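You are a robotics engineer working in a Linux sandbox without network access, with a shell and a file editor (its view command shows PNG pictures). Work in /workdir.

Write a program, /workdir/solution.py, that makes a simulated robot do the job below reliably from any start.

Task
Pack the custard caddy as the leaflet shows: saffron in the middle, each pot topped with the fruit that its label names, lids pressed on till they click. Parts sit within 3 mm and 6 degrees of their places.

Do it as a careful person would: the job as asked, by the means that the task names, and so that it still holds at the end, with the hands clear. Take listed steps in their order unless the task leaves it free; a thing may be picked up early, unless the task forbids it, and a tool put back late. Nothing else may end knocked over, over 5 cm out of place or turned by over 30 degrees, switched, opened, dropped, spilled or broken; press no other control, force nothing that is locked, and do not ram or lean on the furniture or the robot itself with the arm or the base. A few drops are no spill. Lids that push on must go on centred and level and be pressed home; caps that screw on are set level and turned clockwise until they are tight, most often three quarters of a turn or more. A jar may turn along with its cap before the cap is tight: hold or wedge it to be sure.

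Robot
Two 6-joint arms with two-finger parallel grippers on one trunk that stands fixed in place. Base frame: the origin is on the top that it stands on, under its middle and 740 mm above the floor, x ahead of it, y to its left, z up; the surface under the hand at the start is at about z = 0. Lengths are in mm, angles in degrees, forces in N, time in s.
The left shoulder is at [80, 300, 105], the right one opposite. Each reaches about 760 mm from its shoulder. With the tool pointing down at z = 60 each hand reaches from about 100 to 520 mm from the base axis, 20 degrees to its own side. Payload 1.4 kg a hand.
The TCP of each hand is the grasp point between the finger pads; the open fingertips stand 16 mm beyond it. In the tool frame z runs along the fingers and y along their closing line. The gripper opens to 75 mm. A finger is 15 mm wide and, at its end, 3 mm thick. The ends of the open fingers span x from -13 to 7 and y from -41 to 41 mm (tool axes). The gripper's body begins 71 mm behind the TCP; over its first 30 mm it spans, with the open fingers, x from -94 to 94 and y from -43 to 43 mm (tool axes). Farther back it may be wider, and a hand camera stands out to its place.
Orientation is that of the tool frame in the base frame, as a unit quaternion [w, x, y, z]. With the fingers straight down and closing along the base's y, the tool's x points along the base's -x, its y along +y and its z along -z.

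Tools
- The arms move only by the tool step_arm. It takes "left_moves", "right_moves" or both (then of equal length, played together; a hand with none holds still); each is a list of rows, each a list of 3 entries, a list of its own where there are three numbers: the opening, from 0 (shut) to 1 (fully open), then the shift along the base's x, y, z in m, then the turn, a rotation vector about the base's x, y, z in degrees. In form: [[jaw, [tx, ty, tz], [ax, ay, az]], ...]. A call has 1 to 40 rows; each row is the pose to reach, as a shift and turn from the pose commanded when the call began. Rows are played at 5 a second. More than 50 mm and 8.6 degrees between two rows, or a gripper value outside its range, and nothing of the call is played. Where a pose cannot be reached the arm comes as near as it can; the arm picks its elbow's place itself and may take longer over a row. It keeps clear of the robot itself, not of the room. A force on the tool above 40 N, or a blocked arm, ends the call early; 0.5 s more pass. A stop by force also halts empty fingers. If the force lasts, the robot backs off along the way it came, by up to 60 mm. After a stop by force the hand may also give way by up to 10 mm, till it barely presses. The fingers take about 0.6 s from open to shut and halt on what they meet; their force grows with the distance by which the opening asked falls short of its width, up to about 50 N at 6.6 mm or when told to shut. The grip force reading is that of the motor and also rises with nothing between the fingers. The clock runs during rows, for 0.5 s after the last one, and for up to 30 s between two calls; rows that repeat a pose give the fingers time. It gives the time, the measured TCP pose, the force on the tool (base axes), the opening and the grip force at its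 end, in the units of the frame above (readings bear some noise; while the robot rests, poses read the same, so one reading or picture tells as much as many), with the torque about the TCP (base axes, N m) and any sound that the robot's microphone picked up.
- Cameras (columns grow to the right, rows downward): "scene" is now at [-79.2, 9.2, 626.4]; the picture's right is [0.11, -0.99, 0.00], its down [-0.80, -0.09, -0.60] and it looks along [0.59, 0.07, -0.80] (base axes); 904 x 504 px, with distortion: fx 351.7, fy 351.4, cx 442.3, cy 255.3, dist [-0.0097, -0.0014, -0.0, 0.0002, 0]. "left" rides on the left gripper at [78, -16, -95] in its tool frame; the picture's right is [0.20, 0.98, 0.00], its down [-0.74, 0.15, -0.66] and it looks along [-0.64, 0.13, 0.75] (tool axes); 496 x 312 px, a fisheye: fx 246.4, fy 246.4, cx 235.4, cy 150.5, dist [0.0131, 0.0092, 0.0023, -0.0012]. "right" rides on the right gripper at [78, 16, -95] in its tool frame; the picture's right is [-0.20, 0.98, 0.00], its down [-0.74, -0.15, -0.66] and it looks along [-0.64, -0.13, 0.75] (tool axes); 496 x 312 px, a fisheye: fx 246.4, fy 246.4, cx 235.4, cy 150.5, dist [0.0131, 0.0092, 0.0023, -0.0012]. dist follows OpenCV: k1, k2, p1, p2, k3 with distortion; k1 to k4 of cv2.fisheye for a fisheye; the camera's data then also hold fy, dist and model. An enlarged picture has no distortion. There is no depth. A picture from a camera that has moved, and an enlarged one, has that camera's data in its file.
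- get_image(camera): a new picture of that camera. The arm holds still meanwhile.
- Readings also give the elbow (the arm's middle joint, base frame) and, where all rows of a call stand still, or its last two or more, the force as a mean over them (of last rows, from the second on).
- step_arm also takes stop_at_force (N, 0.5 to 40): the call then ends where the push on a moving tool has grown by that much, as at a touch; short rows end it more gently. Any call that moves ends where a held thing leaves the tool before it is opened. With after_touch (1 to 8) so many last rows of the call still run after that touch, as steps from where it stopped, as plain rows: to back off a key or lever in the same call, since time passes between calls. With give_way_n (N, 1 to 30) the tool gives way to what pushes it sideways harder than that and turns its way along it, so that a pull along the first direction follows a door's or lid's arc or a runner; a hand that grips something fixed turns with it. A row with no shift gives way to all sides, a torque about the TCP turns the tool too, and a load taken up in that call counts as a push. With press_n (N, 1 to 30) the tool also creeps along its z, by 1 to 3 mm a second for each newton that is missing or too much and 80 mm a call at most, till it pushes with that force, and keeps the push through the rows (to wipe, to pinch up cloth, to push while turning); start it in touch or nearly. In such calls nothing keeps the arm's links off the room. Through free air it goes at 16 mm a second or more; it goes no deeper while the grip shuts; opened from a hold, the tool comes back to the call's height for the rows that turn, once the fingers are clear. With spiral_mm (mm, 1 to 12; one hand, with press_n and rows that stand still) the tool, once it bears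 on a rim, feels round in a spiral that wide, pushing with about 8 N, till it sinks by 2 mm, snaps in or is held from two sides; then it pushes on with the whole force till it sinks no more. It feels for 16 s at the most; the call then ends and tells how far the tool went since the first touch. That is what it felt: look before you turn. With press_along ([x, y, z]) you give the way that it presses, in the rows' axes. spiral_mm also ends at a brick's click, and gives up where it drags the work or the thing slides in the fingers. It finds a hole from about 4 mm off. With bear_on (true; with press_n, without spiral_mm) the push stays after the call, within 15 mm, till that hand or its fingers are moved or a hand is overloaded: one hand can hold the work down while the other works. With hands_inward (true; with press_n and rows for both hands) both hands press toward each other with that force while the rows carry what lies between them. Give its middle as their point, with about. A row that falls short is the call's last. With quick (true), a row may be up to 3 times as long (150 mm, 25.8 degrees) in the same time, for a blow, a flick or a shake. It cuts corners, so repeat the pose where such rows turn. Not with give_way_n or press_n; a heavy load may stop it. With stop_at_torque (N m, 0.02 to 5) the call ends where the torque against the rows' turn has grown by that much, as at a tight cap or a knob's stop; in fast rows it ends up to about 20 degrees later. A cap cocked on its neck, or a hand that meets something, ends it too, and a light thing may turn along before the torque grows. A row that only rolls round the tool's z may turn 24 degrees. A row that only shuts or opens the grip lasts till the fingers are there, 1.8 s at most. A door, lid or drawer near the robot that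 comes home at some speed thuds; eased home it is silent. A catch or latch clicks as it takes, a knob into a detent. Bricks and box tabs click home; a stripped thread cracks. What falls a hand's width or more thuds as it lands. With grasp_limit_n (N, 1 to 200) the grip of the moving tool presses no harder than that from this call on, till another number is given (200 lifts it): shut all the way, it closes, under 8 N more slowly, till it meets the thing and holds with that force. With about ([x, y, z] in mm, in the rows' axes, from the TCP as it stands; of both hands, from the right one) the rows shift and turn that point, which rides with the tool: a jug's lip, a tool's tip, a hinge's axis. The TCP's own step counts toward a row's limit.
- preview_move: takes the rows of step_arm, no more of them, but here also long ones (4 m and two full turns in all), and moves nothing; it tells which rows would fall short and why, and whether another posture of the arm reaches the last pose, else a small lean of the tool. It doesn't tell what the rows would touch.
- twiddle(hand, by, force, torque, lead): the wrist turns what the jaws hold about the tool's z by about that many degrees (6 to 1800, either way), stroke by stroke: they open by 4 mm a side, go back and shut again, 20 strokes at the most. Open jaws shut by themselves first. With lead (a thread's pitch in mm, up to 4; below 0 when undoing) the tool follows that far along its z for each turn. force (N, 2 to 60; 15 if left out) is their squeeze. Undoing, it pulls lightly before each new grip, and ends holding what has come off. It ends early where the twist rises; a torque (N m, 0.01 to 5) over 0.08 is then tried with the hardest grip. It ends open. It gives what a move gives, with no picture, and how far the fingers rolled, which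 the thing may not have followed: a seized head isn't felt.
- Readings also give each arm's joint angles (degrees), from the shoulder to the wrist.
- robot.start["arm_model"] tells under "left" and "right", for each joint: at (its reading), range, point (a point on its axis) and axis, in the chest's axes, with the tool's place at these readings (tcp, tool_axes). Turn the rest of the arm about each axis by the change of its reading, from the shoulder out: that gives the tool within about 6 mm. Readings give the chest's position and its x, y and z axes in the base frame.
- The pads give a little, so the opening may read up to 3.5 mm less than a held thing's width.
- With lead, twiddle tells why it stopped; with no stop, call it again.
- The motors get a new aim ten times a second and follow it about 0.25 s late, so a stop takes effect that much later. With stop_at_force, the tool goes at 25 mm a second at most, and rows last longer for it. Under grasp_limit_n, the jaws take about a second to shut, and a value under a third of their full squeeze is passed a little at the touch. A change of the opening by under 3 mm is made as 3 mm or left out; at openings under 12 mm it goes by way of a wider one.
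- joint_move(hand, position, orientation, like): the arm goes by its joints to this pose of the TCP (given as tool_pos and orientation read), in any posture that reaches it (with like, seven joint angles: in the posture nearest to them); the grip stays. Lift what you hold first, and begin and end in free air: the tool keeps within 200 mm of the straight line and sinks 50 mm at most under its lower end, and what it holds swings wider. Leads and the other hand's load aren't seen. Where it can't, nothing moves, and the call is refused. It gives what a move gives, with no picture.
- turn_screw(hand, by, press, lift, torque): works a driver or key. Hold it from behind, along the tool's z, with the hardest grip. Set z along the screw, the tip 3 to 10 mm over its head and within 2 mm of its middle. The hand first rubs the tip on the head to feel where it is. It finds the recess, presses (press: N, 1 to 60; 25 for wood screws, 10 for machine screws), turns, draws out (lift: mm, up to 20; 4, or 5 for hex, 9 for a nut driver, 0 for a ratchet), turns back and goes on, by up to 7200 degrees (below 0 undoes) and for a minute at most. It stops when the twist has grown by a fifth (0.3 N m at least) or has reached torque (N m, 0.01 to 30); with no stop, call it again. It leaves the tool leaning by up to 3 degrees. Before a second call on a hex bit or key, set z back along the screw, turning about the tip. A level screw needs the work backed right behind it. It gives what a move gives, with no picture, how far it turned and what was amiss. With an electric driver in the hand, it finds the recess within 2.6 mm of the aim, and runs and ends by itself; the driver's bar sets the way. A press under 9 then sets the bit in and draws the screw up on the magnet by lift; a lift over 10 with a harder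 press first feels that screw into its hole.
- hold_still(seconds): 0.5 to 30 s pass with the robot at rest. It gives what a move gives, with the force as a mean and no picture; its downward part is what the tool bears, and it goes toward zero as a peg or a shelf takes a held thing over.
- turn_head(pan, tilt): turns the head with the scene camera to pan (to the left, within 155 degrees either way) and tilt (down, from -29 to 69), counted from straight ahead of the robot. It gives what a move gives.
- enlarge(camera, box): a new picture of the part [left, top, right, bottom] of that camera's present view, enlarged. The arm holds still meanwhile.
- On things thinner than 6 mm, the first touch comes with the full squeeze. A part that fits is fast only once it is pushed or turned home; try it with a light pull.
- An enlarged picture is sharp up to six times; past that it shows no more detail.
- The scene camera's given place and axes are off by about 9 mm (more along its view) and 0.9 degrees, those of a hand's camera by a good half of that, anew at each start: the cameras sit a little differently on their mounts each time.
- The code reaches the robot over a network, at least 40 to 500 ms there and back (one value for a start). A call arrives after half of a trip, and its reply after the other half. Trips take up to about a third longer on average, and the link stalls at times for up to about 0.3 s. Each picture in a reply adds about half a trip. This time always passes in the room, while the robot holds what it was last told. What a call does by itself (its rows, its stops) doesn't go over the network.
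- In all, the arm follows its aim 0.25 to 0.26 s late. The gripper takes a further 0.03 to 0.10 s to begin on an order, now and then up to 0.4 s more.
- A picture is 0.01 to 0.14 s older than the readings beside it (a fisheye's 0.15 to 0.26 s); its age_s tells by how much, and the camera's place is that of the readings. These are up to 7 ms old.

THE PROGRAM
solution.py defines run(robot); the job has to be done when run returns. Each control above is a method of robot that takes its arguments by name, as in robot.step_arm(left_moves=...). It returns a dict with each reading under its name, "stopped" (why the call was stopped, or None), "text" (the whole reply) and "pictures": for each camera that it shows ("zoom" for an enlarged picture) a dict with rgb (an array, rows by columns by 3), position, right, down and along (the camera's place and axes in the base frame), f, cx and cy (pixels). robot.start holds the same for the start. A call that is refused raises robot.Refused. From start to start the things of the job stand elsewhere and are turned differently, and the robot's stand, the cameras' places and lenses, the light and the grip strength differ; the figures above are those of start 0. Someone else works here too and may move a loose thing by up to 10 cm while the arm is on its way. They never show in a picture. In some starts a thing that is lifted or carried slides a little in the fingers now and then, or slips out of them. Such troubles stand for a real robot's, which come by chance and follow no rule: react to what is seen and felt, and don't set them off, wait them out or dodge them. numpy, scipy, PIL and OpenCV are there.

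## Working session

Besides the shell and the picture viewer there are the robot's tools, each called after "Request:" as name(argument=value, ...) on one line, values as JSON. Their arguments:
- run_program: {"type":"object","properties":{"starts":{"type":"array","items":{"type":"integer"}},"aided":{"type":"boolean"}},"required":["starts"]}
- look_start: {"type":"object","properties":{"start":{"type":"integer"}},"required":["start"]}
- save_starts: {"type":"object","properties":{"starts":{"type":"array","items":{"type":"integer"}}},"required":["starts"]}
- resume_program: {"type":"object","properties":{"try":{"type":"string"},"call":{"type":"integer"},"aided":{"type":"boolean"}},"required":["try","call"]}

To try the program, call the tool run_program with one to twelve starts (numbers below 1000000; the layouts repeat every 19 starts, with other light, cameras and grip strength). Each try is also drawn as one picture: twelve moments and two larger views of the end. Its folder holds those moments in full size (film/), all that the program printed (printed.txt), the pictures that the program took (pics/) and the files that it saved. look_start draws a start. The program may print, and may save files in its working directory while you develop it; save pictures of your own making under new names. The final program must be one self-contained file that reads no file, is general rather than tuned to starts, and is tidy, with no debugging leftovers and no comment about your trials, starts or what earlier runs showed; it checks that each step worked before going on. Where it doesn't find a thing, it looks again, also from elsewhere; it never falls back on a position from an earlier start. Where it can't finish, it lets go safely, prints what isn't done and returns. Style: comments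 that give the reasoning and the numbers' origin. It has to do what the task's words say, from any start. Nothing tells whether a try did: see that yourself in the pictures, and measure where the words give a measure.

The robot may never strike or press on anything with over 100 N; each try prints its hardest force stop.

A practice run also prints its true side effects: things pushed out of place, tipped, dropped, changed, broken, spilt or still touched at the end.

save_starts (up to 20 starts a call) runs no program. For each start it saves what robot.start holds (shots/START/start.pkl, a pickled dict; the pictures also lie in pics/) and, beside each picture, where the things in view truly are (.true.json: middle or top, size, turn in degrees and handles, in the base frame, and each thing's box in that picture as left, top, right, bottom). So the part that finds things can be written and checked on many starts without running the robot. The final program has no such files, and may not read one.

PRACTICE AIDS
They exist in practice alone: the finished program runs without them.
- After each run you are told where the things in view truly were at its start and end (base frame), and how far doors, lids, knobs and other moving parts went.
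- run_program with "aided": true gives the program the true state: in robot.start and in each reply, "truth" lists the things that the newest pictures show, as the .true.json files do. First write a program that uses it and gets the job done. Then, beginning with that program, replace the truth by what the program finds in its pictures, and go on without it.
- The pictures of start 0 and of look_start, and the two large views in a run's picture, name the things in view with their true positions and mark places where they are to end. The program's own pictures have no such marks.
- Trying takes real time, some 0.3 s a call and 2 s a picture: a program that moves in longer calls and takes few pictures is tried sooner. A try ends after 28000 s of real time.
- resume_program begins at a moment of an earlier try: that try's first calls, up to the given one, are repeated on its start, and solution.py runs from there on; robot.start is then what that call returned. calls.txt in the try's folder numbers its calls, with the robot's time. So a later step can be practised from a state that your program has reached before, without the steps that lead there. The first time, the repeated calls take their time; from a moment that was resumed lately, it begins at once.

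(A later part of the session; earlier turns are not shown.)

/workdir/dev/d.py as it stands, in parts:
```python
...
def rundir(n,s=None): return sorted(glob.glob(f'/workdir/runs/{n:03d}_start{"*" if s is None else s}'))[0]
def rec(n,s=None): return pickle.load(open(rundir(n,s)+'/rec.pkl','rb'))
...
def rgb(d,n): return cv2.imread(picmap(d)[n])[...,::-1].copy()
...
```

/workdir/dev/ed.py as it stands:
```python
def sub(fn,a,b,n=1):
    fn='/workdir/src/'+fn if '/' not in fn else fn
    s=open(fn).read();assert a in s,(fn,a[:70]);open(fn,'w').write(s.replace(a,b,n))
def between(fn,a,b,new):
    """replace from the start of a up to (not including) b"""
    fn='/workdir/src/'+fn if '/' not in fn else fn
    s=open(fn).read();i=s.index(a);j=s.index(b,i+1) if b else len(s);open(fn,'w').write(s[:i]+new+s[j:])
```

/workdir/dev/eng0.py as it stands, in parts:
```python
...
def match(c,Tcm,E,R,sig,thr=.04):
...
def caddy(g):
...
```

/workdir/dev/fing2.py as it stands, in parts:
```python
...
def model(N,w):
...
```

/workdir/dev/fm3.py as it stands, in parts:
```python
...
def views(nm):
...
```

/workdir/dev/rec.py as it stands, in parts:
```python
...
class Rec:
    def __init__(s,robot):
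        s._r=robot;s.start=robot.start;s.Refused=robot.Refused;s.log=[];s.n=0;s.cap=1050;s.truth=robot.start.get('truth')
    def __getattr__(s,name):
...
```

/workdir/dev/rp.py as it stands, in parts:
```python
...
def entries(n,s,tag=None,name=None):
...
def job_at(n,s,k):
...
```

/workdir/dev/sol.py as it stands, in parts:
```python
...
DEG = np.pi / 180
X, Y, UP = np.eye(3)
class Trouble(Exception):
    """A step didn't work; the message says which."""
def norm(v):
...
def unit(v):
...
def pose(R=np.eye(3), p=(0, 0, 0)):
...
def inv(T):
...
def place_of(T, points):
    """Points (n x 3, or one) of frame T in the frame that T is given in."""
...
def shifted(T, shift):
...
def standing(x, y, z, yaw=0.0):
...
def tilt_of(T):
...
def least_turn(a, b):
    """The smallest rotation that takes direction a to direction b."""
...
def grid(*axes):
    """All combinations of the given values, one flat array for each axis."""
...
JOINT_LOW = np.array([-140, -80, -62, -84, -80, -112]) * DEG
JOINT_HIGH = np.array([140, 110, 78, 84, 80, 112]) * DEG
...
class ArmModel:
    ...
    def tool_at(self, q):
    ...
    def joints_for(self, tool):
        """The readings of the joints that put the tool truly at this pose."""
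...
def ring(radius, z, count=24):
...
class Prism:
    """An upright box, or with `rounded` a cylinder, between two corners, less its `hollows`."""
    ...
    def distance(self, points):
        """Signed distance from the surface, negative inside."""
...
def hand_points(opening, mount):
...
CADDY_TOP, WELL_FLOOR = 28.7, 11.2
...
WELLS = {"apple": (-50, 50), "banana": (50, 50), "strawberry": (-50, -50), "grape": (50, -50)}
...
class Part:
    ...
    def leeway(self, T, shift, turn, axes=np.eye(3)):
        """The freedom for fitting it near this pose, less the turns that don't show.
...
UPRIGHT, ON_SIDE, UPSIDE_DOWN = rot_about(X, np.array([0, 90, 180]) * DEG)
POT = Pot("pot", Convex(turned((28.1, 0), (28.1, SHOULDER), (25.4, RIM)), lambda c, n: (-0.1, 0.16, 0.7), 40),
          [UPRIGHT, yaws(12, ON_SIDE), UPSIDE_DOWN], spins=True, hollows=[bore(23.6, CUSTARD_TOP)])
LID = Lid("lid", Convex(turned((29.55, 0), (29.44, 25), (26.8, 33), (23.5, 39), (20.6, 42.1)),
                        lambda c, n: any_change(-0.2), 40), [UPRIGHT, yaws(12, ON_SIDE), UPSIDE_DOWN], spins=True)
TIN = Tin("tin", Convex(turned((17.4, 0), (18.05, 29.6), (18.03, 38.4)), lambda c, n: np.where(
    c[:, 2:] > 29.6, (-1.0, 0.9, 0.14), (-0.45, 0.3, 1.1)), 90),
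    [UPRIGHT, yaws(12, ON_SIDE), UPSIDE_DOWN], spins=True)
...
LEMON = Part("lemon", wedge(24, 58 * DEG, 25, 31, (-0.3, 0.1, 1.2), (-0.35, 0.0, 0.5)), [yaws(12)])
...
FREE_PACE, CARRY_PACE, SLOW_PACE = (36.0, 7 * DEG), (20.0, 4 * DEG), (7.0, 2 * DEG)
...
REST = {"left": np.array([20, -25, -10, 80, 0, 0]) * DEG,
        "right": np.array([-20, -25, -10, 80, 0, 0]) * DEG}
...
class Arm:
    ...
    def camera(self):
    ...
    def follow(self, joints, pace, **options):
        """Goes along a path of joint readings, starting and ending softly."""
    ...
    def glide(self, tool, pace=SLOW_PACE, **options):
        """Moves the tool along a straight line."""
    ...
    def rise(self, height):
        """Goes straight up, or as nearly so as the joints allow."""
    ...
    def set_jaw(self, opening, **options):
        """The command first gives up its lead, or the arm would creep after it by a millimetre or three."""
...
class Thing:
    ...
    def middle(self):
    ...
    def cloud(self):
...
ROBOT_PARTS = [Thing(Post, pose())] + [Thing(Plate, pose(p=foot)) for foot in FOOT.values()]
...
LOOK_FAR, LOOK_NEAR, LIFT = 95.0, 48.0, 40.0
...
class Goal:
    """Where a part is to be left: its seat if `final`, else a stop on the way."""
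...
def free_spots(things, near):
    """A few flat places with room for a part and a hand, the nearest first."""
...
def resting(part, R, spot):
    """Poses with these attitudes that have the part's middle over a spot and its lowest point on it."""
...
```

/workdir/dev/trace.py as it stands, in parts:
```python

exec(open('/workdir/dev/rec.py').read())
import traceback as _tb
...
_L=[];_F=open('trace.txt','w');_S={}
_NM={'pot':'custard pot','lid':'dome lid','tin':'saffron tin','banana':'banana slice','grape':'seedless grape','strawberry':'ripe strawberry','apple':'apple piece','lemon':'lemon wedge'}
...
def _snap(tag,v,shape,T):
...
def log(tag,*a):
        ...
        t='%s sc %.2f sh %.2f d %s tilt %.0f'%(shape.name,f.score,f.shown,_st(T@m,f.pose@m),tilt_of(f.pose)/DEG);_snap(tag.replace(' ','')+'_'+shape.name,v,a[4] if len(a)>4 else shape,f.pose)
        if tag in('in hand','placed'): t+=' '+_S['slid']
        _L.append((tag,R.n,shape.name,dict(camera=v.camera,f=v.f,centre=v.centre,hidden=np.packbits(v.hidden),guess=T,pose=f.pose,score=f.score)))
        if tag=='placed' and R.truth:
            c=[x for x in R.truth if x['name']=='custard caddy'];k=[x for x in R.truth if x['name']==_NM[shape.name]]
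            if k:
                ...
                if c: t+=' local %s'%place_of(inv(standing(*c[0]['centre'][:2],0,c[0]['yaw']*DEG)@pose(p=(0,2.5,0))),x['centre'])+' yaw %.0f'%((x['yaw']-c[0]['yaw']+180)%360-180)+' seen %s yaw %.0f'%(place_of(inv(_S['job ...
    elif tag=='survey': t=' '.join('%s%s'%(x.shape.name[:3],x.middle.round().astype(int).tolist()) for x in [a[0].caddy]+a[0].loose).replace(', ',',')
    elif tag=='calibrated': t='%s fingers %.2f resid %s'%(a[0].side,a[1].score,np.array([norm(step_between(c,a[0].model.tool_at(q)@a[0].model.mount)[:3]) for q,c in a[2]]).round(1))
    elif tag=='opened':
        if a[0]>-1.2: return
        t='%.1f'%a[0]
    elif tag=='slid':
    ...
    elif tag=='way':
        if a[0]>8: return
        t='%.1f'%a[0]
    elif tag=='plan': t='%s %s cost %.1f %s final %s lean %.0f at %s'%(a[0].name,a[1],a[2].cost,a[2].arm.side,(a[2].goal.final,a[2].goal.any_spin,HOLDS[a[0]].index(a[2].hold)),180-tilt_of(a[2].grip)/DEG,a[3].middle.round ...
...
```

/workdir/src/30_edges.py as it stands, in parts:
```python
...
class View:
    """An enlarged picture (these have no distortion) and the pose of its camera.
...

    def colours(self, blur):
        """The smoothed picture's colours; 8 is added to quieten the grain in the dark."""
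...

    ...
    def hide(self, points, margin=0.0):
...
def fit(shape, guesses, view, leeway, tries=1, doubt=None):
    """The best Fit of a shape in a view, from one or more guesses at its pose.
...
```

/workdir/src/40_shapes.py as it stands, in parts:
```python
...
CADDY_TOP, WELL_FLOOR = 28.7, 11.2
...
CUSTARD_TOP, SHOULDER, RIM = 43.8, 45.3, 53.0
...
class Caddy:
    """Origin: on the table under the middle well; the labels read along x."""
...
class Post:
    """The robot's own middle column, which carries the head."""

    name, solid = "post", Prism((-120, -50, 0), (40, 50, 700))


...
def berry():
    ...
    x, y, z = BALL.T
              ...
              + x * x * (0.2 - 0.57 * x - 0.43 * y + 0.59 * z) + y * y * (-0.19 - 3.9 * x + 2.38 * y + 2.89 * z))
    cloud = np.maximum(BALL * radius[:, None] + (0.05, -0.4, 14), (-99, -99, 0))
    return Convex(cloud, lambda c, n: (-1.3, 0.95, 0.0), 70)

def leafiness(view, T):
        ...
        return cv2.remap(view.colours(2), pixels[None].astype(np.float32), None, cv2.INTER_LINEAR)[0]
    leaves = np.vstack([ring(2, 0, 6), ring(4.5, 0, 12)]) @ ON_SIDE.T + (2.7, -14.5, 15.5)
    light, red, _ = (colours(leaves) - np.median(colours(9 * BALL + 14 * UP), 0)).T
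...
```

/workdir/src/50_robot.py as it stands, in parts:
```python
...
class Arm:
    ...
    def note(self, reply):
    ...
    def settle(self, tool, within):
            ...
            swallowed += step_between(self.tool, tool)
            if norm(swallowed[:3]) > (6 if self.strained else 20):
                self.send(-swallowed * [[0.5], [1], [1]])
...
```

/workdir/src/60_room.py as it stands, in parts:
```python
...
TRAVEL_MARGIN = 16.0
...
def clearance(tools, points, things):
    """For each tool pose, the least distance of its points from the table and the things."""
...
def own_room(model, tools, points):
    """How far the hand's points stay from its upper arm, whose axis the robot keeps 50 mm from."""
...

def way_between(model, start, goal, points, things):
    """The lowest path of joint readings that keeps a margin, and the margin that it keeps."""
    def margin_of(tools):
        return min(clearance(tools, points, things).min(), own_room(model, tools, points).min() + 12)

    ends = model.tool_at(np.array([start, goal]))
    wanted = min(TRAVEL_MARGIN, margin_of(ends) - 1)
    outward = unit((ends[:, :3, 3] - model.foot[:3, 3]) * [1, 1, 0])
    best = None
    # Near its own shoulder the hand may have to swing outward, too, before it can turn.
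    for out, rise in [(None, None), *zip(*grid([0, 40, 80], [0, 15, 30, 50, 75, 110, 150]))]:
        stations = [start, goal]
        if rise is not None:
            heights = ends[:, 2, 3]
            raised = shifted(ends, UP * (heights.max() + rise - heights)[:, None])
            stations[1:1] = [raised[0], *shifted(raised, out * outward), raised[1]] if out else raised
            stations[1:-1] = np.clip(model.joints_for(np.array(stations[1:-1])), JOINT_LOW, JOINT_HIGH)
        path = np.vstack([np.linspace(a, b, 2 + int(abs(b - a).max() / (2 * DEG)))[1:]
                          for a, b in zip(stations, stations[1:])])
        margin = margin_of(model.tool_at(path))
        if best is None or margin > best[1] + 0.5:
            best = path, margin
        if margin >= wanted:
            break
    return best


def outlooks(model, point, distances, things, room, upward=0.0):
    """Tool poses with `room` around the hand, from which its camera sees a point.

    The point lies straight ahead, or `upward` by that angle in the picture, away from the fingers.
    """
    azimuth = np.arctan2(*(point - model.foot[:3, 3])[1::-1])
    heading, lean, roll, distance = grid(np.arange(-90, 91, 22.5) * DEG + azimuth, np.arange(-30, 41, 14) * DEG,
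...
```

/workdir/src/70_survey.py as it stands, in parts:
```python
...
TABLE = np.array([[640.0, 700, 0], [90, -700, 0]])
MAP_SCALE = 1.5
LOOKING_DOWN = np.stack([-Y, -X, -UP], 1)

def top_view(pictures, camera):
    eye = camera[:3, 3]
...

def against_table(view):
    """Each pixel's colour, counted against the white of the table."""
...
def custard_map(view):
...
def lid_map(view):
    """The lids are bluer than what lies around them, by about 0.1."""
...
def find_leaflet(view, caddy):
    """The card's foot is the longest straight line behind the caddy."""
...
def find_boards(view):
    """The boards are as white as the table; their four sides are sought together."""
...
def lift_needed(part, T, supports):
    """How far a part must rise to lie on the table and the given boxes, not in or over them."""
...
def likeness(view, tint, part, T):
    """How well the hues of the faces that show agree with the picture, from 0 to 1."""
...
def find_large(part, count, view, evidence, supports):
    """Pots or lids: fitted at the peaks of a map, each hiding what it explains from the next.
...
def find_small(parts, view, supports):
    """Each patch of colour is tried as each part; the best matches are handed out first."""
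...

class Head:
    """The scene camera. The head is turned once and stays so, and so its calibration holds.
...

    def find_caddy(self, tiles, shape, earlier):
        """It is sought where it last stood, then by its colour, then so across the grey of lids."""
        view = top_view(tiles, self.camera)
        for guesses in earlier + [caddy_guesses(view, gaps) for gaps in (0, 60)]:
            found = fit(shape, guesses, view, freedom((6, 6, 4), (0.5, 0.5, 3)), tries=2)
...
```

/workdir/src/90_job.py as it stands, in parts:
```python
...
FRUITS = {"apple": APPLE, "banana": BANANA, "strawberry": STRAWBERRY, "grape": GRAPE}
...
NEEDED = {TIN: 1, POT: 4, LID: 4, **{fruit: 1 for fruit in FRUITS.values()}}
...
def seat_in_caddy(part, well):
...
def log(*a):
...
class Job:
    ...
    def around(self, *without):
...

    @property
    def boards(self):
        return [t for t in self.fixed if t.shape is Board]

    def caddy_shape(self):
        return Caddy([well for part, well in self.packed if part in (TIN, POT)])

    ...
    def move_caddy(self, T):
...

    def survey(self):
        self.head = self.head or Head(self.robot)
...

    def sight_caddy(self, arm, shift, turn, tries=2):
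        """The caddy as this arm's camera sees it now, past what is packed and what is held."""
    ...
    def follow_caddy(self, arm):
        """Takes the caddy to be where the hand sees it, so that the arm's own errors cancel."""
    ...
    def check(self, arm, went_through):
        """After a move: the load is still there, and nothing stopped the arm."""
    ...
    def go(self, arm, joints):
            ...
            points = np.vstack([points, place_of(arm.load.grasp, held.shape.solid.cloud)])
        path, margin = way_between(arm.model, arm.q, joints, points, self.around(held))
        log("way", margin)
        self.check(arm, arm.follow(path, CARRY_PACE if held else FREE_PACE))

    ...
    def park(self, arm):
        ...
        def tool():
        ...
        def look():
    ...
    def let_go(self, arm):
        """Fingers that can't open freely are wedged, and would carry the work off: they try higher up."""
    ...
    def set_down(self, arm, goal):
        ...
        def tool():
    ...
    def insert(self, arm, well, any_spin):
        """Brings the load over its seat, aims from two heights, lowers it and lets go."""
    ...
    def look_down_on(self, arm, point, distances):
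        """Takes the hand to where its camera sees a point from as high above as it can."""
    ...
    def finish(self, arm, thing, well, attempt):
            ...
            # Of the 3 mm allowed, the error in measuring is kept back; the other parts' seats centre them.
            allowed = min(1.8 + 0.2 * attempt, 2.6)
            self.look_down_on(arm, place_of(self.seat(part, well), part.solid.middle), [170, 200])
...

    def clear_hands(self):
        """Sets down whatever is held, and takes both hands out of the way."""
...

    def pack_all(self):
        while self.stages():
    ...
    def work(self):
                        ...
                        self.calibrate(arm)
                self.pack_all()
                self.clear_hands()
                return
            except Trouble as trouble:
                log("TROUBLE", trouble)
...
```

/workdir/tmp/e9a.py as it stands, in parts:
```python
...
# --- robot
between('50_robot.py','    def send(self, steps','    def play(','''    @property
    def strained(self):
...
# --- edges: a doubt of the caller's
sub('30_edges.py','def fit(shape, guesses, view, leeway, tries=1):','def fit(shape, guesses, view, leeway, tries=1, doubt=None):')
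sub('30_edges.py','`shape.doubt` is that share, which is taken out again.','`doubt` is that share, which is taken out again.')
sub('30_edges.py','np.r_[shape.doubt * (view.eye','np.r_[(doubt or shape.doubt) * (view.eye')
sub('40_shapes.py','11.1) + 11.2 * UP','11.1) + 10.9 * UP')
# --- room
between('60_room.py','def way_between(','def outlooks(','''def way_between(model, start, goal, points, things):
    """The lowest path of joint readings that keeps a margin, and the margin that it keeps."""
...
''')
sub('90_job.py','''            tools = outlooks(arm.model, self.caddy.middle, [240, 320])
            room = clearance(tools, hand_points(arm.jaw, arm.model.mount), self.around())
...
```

```bash
cd /workdir && rm -rf tmp/src_bak7 && cp -r src tmp/src_bak7 && cd dev && cat > ../tmp/ed1.py <<'EOF'
import sys; sys.path.insert(0,'/workdir/dev')
from ed import *
sub('50_robot.py',"if norm(swallowed[:3]) > (6 if self.strained else 20):","if norm(swallowed[:3]) > 6 and self.strained:")
sub('40_shapes.py',"(0.05, -0.4, 14)","(0.5, -0.7, 14)")
sub('40_shapes.py',"(2.7, -14.5, 15.5)","(3.1, -14.8, 15.5)")
sub('40_shapes.py','''    """The robot's own middle column, which carries the head."""

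    name, solid = "post", Prism((-120, -50, 0), (40, 50, 700))''','''    """The column that carries the head, with room for the wrist's links that follow the hand."""

    name, solid = "post", Prism((-200, -110, 0), (25, 110, 700))''')
between('60_room.py','def way_between','def outlooks','''def way_between(model, start, goal, points, things):
    """The most direct path of joint readings that keeps a margin; None if all would hit something.

    Detours rise at both ends. They may also swing outward, for the hand to turn near its own
    shoulder, or inward, to pass the leaflet.
    """
    def margin_of(tools):
        return min(clearance(tools, points, things).min(), own_room(model, tools, points).min() + 12)

    ends = model.tool_at(np.array([start, goal]))
    at_ends, heights = margin_of(ends), ends[:, 2, 3]
    outward = unit((ends[:, :3, 3] - model.foot[:3, 3]) * [1, 1, 0])
    detours = sorted(zip(*grid([0, 40, -40, 80, -80, -130], [0, 15, 30, 50, 75, 110, 150])),
                     key=lambda detour: 1.5 * abs(detour[0]) + detour[1])
    best, best_margin = None, min(at_ends, 0) - 8
    for detour in [None] + detours:
        stations = [start, goal]
        if detour:
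            raised = shifted(ends, UP * (heights.max() + detour[1] - heights)[:, None])
            between = np.array([raised[0], *shifted(raised, detour[0] * outward), raised[1]]) if detour[0] else raised
            stations[1:1] = np.clip(model.joints_for(between), JOINT_LOW, JOINT_HIGH)
        path = np.vstack([np.linspace(a, b, 2 + int(abs(b - a).max() / (2 * DEG)))[1:]
                          for a, b in zip(stations, stations[1:])])
        margin = margin_of(model.tool_at(path))
        if margin > best_margin + 0.5:
            best, best_margin = path, margin
        if margin >= min(TRAVEL_MARGIN, at_ends - 1):
            break
    log("way", best_margin, at_ends)
    return best


''')
sub('90_job.py','''        path, margin = way_between(arm.model, arm.q, joints, points, self.around(held))
        log("way", margin)
''','''        path = way_between(arm.model, arm.q, joints, points, self.around(held))
        if path is None:
            raise Trouble("the %s arm finds no free way" % arm.side)
''')
sub('/workdir/dev/trace.py',"""        if a[0]>8: return
        t='%.1f'%a[0]""","""        if a[0]>4: return
        t='%.1f ends %.1f'%a""")
EOF
python3 ../tmp/ed1.py; cd ..; ./build.sh dev/trace.py; cd dev; cat > ../tmp/q3.py <<'EOF'
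import sys; sys.path.insert(0,'/workdir/dev')
from rp import *
import re,os
np.set_printoptions(precision=0,suppress=True,linewidth=200)
sol.log=lambda *a: print(a,end=' ')
for n in (29,30):
  for d in sorted(glob.glob('/workdir/runs/%03d_start*'%n)):
    s=int(d.split('start')[1]);r=None
    for l in open(d+'/trace.txt'):
        m=re.match(r'(\d+) way (-?[\d.]+)',l)
        if m and float(m.group(2))<3.5 and not (s==4 and int(m.group(1))>272):
            k=int(m.group(1));r=r or rec(n,s)
            ks=max(int(f[-8:-4]) for f in glob.glob(d+'/state_*.pkl') if int(f[-8:-4])<=k)
            j=job_at(n,s,ks)
            kk=k
            while r['log'][kk-1][0]!='step_arm': kk-=1
            name,kw,q=r['log'][k];side='left' if 'left_moves' in kw else 'right';arm=j.arms[side=='right']
            arm.note(r['log'][kk-1][2]);q0=arm.q;w=arm.opening
            e=k
            while len(r['log'][e][1][side+'_moves'])==21: e+=1
            arm.note(r['log'][e][2]);pts=hand_points(max(w,arm.opening),arm.model.mount)
            things=[t for t in j.around() if t not in j.loose or norm(t.middle-arm.model.tool_at(q0)[:3,3])>65 or w>60]
            t0=time.time();p=way_between(arm.model,q0,arm.q,pts,things)
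            print(n,s,k,m.group(2),side,None if p is None else len(p),'%.2f s'%(time.time()-t0), [(t.shape.name,clearance(arm.model.tool_at(q0),pts,[t]).round()) for t in things if clearance(arm.model.tool_at(q0),pts,[t])<12])
EOF
python3 ../tmp/q3.py | sed 's/np.float64//g'
```

```text
('way', (19.58107941510616), (13.30188142750431)) 29 7 160 -4.2 left 53 0.10 s []
('way', (17.73071963228444), (30.774784446102217)) 29 7 171 -1.3 left 42 0.09 s []
('way', (16.90595747307706), (15.469311411405837)) 30 1 191 -8.0 left 69 0.02 s []
('way', (-4.419122439586175), (-4.638879285307439)) 30 1 291 -14.4 right 52 0.02 s [('plate', (-5.0))]
('way', (3.919767458142139), (2.0354817900423825)) 30 1 324 -1.0 right 73 0.07 s [('plate', (2.0))]
('way', (20.65663117572241), (21.5453085918992)) 30 14 227 0.8 right 55 0.10 s []
('way', (16.636378499332565), (12.424736197849256)) 30 15 157 -1.1 left 72 0.12 s []
('way', (25.888418963289325), (25.88757481119444)) 30 15 168 0.2 left 42 0.09 s []
('way', (8.588137740372748), (8.588137740372748)) 30 17 136 -5.9 left 48 0.08 s []
('way', (20.354090952810918), (24.817287768795865)) 30 17 146 -5.9 left 61 0.20 s []
('way', (-57.58401822728189), (-49.58401822728189)) 30 4 272 -47.9 right None 1.06 s []
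```

```bash
cd /workdir/dev
cat > ../tmp/ed2.py <<'EOF'
import sys; sys.path.insert(0,'/workdir/dev')
from ed import *
between('70_survey.py','def top_view','def against_table','''def top_view(views):
    eye = views[0].eye
    cx, cy = MAP_SCALE * (TABLE[0] - eye)[1::-1]
    size = tuple(int(v) for v in MAP_SCALE * (TABLE[0] - TABLE[1])[1::-1])
    top = View({"rgb": np.zeros((size[1], size[0], 3), np.uint8), "f": MAP_SCALE * eye[2], "cx": cx, "cy": cy},
               pose(LOOKING_DOWN, eye))
    top.hidden[:] = 1
    for view in views:
        warp = top.projection @ np.linalg.inv(view.projection)
        cv2.warpPerspective(view.rgb, warp, size, top.rgb, borderMode=cv2.BORDER_TRANSPARENT)
        cv2.warpPerspective(view.hidden, warp, size, top.hidden, borderMode=cv2.BORDER_TRANSPARENT)
    return top


''')
sub('30_edges.py','''    def colours(self, blur):''','''    @property
    def projection(self):
        """The matrix that takes a direction from the eye to its pixel."""
        return np.array([[self.f, 0, self.centre[0]], [0, self.f, self.centre[1]], [0, 0, 1]]) @ self.camera[:3, :3].T

    def colours(self, blur):''')
sub('70_survey.py','''    def find_caddy(self, tiles, shape, earlier):
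        """It is sought where it last stood, then by its colour, then so across the grey of lids."""
        view = top_view(tiles, self.camera)
''','''    def overview(self, tiles):
        return top_view([View(tile, self.camera) for tile in tiles])

    def find_caddy(self, tiles, shape, earlier):
        """It is sought where it last stood, then by its colour, then so across the grey of lids."""
        view = self.overview(tiles)
''')
sub('70_survey.py','''class Head:''','''def find_fallen(part, view, tint, caddy, packed):
    """The best Fit of a part in one of the caddy's wells or pots, or lying anywhere on its top.

    The caddy is as colourful as the parts, so it is covered with guesses; the hues weed them out.
    """
    x, y = grid(np.arange(-102.0, 103, 12), np.arange(-102.0, 103, 12))
    guesses = caddy.pose @ np.concatenate([resting(part, part.rests[::2], spot)
                                           for spot in np.stack([x, y, CADDY_TOP + 0 * x], 1)])
    guesses = guesses[clearance(guesses, part.hull.cloud[::4], packed) > -6]
    seats = [caddy.pose @ seat_in_caddy(part, well) @ pose(R)
             for well in (*WELLS, "middle") for R in part.rests if R[2, 2] > 0.9]

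    def hues(T):
        return 1.0 if part is LID else likeness(view, tint, part, T)

    guesses = seats + sorted(guesses, key=lambda T: -hues(T) - 0.1 * T[2, 2])[:300 if part is LID else 80]
    fits = [fit(part, T, view, part.leeway(T, (5, 5, 3), 8)) for T in guesses]
    log("fallen", view, part, fits, [hues(f.pose) for f in fits])
    return max(fits, key=lambda f: f.score * f.shown * hues(f.pose))


class Head:''')
between('90_job.py','    def survey(self):','    def sight_caddy','''    def missing(self, part):
        return NEEDED.get(part, 1) - sum(thing.shape is part for thing in self.around())

    def sweep(self, view, margin):
        """Adds the missing parts that a top view shows beside the known things."""
        for thing in self.around(*ROBOT_PARTS, *self.boards):
            view.hide(thing.cloud, margin)
        self.loose += find_large(POT, self.missing(POT), view, custard_map(view), self.boards)
        self.loose += find_small(list(filter(self.missing, (TIN, *FRUITS.values(), LEMON))), view, self.boards)
        self.loose += find_large(LID, self.missing(LID), view, lid_map(view), self.boards)

    def survey(self):
        """Finds everything anew with the scene camera; only what is known to lie on the caddy is kept."""
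        self.head = self.head or Head(self.robot)
        tiles = self.head.tiles()
        self.move_caddy(self.head.find_caddy(tiles, self.caddy_shape(), [self.caddy.pose] if self.caddy else []))
        view = self.head.overview(tiles)
        leaflet = find_leaflet(view, self.caddy.pose)
        for thing in leaflet:
            view.hide(thing.cloud, 6)
        self.fixed = ROBOT_PARTS + leaflet + find_boards(view)
        self.loose = list(filter(self.over_caddy, self.loose))
        self.sweep(view, 2)
        # Of two things that touch in the picture, the second shows once the first is known.
        if any(map(self.missing, NEEDED)):
            self.sweep(view, 2)
        log("survey", self)

    def search(self):
        """Seeks what is still missing with the hands' cameras: on the caddy, then all over the table."""
        places = [(arm, self.caddy.middle) for arm in self.arms]
        places += [(self.arms[int(y < 0)], np.array([x, y, 0]))
                   for y, x in zip(*grid([-90, -290, -490, 90, 290, 490], [230, 450]))]
        for arm, point in places:
            if not any(map(self.missing, NEEDED)):
                break
            self.look_down_on(arm, point, [300, 340])
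            if point[2]:
                self.follow_caddy(arm)
            view = arm.look(point + ring(160, 0))
            self.sweep(top_view([view]), 8)
            if point[2]:
                self.search_caddy(view)
            log("search", self, view)

    def search_caddy(self, view):
        fingers = view.hidden.copy()
        view.hide(self.caddy.cloud)
        tint, view.plain = against_table(view)[..., 1:].copy(), False
        for part in filter(self.missing, NEEDED):
            view.hidden = fingers.copy()
            for thing in self.around(*self.fixed, self.caddy):
                if thing.shape is not POT or part in (POT, TIN):
                    view.hide(place_of(thing.pose, thing.shape.hull.cloud), 1.5)
            found = find_fallen(part, view, tint, self.caddy, list(self.packed.values()))
            if found.score > 0.45:
                self.loose.append(Thing(part, found.pose))

''')
sub('90_job.py','''                self.pack_all()
                self.clear_hands()
                return
''','''                self.search()
                self.pack_all()
                self.clear_hands()
                return
''')
between('90_job.py','    def clear_hands(self):','    def pack_all','''    def put_aside(self, arm):
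        """Sets the load down on the nearest free spot that works, upright or else as it is held."""
        thing = arm.load.thing
        rests, R = thing.shape.rests, thing.pose[:3, :3]
        levelled = least_turn(R @ rests[np.argmax(rests[:, 2] @ R[2]), 2], UP) @ R
        for attitude, any_spin in ((UPRIGHT, True), (levelled, False)):
            for spot in free_spots(self.around(thing), thing.middle):
                try:
                    return self.set_down(arm, Goal(resting(thing.shape, attitude, spot), any_spin))
                except Trouble:
                    if not arm.load:
                        raise
        # With no way to any spot, it is lowered where it is, until it lies on something.
        thing.pose = shifted(thing.pose, lift_needed(thing.shape, thing.pose, self.boards + [self.caddy]) * UP)
        arm.glide(thing.pose @ inv(arm.load.grasp), stop_at_force=8)
        self.let_go(arm)
        arm.rise(2 * LIFT)

    def clear_hands(self):
        """Sets down whatever is held, and takes both hands out of the way."""
        for arm in self.arms:
            if abs(arm.q - REST[arm.side]).max() > 4 * DEG:
                arm.rise(max(130 - arm.tool[2, 3], 0) + 1)
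            if arm.load:
                self.check(arm, True)
                self.put_aside(arm)
            self.park(arm)

''')
sub('90_job.py','allowed = min(1.8 + 0.2 * attempt, 2.6)','allowed = min(1.6 + 0.2 * attempt, 2.6)')
EOF
python3 ../tmp/ed2.py; cd ..; ./build.sh dev/trace.py; cat dev/sv3.py; grep -n "def seat_in_caddy" -B3 -A6 src/90_job.py | head -20
```

```text
from sv2 import *
import io,contextlib
NM={'pot':'custard pot','lid':'dome lid','tin':'saffron tin','banana':'banana slice','grape':'seedless grape','strawberry':'ripe strawberry','apple':'apple piece','lemon':'lemon wedge'}
def cmp(t,tr):
    c=[x for x in tr if x['name']==NM[t.shape.name]]
    if not c: return ''
    x=min(c,key=lambda x:norm(t.middle-x['centre']));e=t.middle-x['centre']
    return '%.0f/%.0f'%(norm(e),min(tilt_of(t.pose)/DEG,180-tilt_of(t.pose)/DEG)-min(x['tilt'],180-x['tilt']))
if __name__=='__main__':
  ims=[]
  for s in [int(a) for a in sys.argv[1:]] or STARTS:
    v,C,tr,info=prep(s);L=find_leaflet(v,C)
    for l in L: v.hide(l.cloud,6)
    B=find_boards(v);v.hide(Thing(Caddy,C).cloud,2);t0=time.time()
    buf=io.StringIO()
    with contextlib.redirect_stdout(buf):
        pots=find_large(POT,4,v,custard_map(v),B);h=v.hidden.copy()
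        lids=find_large(LID,4,v,lid_map(v),B)
    v.hidden[:]=h
    t1=time.time();small=find_small([TIN,BANANA,GRAPE,STRAWBERRY,APPLE,LEMON],v,B);t2=time.time()
    print(s,' '.join(l.split()[1] for l in buf.getvalue().splitlines()),'|',' '.join(cmp(t,tr) for t in pots+lids),'%.1f %.1f'%(t1-t0,t2-t1))
    print('    ',' '.join('%s %s (%.2f %.2f %.2f)'%(t.shape.name[:3],cmp(t,tr),t.info[0],*t.info[2:]) for t in sorted(small,key=lambda t:t.shape.name)))
12-PRESS_FORCES = (12, 17, 21, 24, 27, 30, 33, 36)
13-
14-
15:def seat_in_caddy(part, well):
16-    x, y = WELLS.get(well, (0, 0))
17-    z = {TIN: 0, POT: 0, LID: SHOULDER}.get(part, CUSTARD_TOP)
18-    return standing(x, y, WELL_FLOOR + z)
19-
20-
21-def log(*a):
```

```bash
cd /workdir/dev && cat > drops.py <<'EOF'

import os as _os
_seed=int(_os.getcwd().split('start')[-1].split('_')[0]);_rng=np.random.default_rng(_seed)
_DROP=sorted({int(_rng.integers(0,5)),int(_rng.integers(5,9)),int(_rng.integers(9,13))})
_go=Job.go
def _go2(self,arm,joints):
    if arm.load and _DROP and len(self.packed)>=_DROP[0]:
        held=arm.load.thing;points=np.vstack([hand_points(max(arm.jaw,arm.opening),arm.model.mount),place_of(arm.load.grasp,held.shape.solid.cloud)])
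        path=way_between(arm.model,arm.q,joints,points,self.around(held))
        mids=place_of(inv(self.caddy.pose)@arm.model.tool_at(path)@arm.load.grasp,held.shape.solid.middle)
        k=np.flatnonzero(Caddy.solid.distance(mids*[1,1,0])<1)
        if len(k) and k[-1]==len(path)-1:
            d=np.r_[0,norm(np.diff(mids[k,:2],axis=0))]+1e-3;k=_rng.choice(k,p=d/d.sum());_DROP.pop(0)
            arm.follow(path[:k+1],CARRY_PACE);arm.set_jaw(arm.opening+10);log('DROP',held.shape.name,mids[k].round());arm.opening=0
            self.check(arm,True)
    _go(self,arm,joints)
Job.go=_go2
EOF
cat > ../tmp/ed3.py <<'EOF'
import sys; sys.path.insert(0,'/workdir/dev')
from ed import *
sub('90_job.py','''def seat_in_caddy(part, well):
    x, y = WELLS.get(well, (0, 0))
    z = {TIN: 0, POT: 0, LID: SHOULDER}.get(part, CUSTARD_TOP)
    return standing(x, y, WELL_FLOOR + z)


''','')
open('/workdir/src/40_shapes.py','a').write('''

def seat_in_caddy(part, well):
    x, y = WELLS.get(well, (0, 0))
    z = {TIN: 0, POT: 0, LID: SHOULDER}.get(part, CUSTARD_TOP)
    return standing(x, y, WELL_FLOOR + z)
''')
sub('/workdir/dev/trace.py',"    elif tag=='calibrated':","""    elif tag=='search':
        v=a[1];t=' '.join('%s%s'%(x.shape.name[:3],x.middle.round().astype(int).tolist()) for x in a[0].loose if x not in _S.get('known',[])).replace(', ',',')
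    elif tag=='fallen':
        v,shape,fits,hues=a;o=np.argsort([-f.score*f.shown*h for f,h in zip(fits,hues)]);f=fits[o[0]];m=shape.solid.middle;C=inv(_S['job'].caddy.pose)
        t=shape.name+' '+' '.join('%s t%.0f %.2f %.2f %.2f'%(place_of(C@fits[i].pose,m).round(),tilt_of(fits[i].pose)/DEG,fits[i].score,fits[i].shown,hues[i]) for i in o[:1]);_snap('fallen_'+shape.name,v,shape,f.pose)
        _L.append((tag,R.n,shape.name,dict(camera=v.camera,f=v.f,centre=v.centre,hidden=np.packbits(v.hidden),caddy=_S['job'].caddy.pose,packed=[(p.name,w,x.pose) for (p,w),x in _S['job'].packed.items()],pose=f.pose,score=f.score)))
        t+=' TRUE '+' '.join('%s t%d'%(place_of(C,x['centre']).round(),x['tilt']) for x in R.truth or [] if x['name']==_NM[shape.name] and abs(place_of(C,x['centre'])[:2]).max()<150 and min([norm(y.middle-x['centre']) for y in _S['job'].packed.values()]+[99])>9)
    elif tag=='calibrated':""")
sub('/workdir/dev/trace.py',"    elif tag=='survey': t=","    elif tag=='survey': _S['known']=list(a[0].loose);t=")
EOF
python3 ../tmp/ed3.py; cd ..; sed -i 's/s.cap=1050/s.cap=1200/' dev/rec.py; ./build.sh dev/trace.py dev/drops.py; cd dev; cat > ../tmp/q4.py <<'EOF'
import sys; sys.path.insert(0,'/workdir/dev')
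from rp import *
# offline smoke test of survey + search_caddy on recorded pictures
d=rundir(30,24);r=rec(30,24);j=job_at(30,24,106)
ks=[k for k,(n,kw,q) in enumerate(r['log'],1) if n=='enlarge' and kw['camera']=='scene' and 95<k<=106]
def pic(k): return dict(r['log'][k-1][2]['pictures']['zoom'],rgb=rgb(d,k))
H=Head.__new__(Head);H.camera=pickle.load(open(d+'/state_0106.pkl','rb'))['head'];H.calibrated=True
class L:
    def picture(s,*a): return pic(ks[8])
H.lens=L();H.tiles=lambda:[pic(k) for k in ks[:8]];j.head=H
old=[(t.shape.name,t.middle.round()) for t in j.loose];t0=time.time();j.survey();print(time.time()-t0)
print(old);print([(t.shape.name,t.middle.round()) for t in j.loose])
E,_=entries(30,24,['caddy']);e=[e for e in E if e['n']>300 and e['view'].eye[2]>230][0];j=job_at(30,24,max(int(f[-8:-4]) for f in glob.glob(d+'/state_*') if int(f[-8:-4])<e['n']))
j.move_caddy(e['pose']);print(e['n'],[(p.name,w) for p,w in j.packed])
for key in list(j.packed)[3:6]+[(LID,'x')]:
    t=j.packed.pop(key,None);keep=list(j.loose);j.loose=[x for x in keep if x.shape is not key[0]] if t is None else list(keep)
    n=len(j.loose);t0=time.time();v=e['view'];h=v.hidden.copy();v.hidden[:]=0
    sol.log=lambda tag,v,part,fits,hues: print(sorted([(round(f.score*f.shown*h,2),round(f.score,2),place_of(inv(j.caddy.pose),f.pose[:3,3]).round().tolist()) for f,h in zip(fits,hues)])[-3:])
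    j.search_caddy(v);print(key[0].name,key[1],time.time()-t0,[(x.shape.name,place_of(inv(j.caddy.pose),x.middle).round()) for x in j.loose[n:]])
    j.sweep(top_view([v]),8)
    j.loose=keep
    if t: j.packed[key]=t
EOF
python3 ../tmp/q4.py | sed 's/np.float64//g; s/array//g'
```

```text
10.315515756607056
[('pot', ([522., 270.,  33.])), ('pot', ([375., 347.,  36.])), ('pot', ([431., 217.,  37.])), ('strawberry', ([ 294., -244.,   25.])), ('banana', ([265., 292.,  18.])), ('apple', ([ 211., -257.,   11.])), ('grape', ([ 475., -201.,   11.])), ('lemon', ([379., 128.,  20.])), ('lid', ([ 464., -440.,   31.])), ('lid', ([ 251., -475.,   27.])), ('lid', ([ 421., -336.,   31.])), ('lid', ([ 333., -342.,   31.]))]
[('pot', ([522., 270.,  33.])), ('pot', ([375., 347.,  36.])), ('pot', ([431., 217.,  37.])), ('strawberry', ([ 294., -245.,   25.])), ('banana', ([265., 292.,  18.])), ('apple', ([ 211., -257.,   11.])), ('grape', ([ 475., -201.,   11.])), ('lemon', ([379., 128.,  20.])), ('lid', ([ 464., -440.,   31.])), ('lid', ([ 251., -475.,   27.])), ('lid', ([ 421., -336.,   31.])), ('lid', ([ 333., -342.,   31.]))]
307 [('tin', 'middle'), ('pot', 'grape'), ('pot', 'strawberry'), ('pot', 'banana'), ('pot', 'apple')]
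[((0.45), (0.71), [48.0, 52.0, 25.0]), ((0.45), (0.71), [49.0, 52.0, 24.0]), ((0.45), (0.72), [49.0, 49.0, 11.0])]
pot banana 3.55825138092041 [('pot', ([46., 54., 51.]))]
[((0.49), (0.59), [-48.0, 51.0, 23.0]), ((0.5), (0.59), [-50.0, 51.0, 26.0]), ((0.62), (0.73), [-50.0, 51.0, 11.0])]
pot apple 3.7341508865356445 [('pot', ([-50.,  51.,  38.]))]
[((0.48), (0.48), [-46.0, 54.0, 56.0]), ((0.56), (0.56), [47.0, 52.0, 53.0]), ((0.59), (0.59), [50.0, 50.0, 34.0])]
lid x 8.166953086853027 [('lid', ([46., 51., 54.]))]
```

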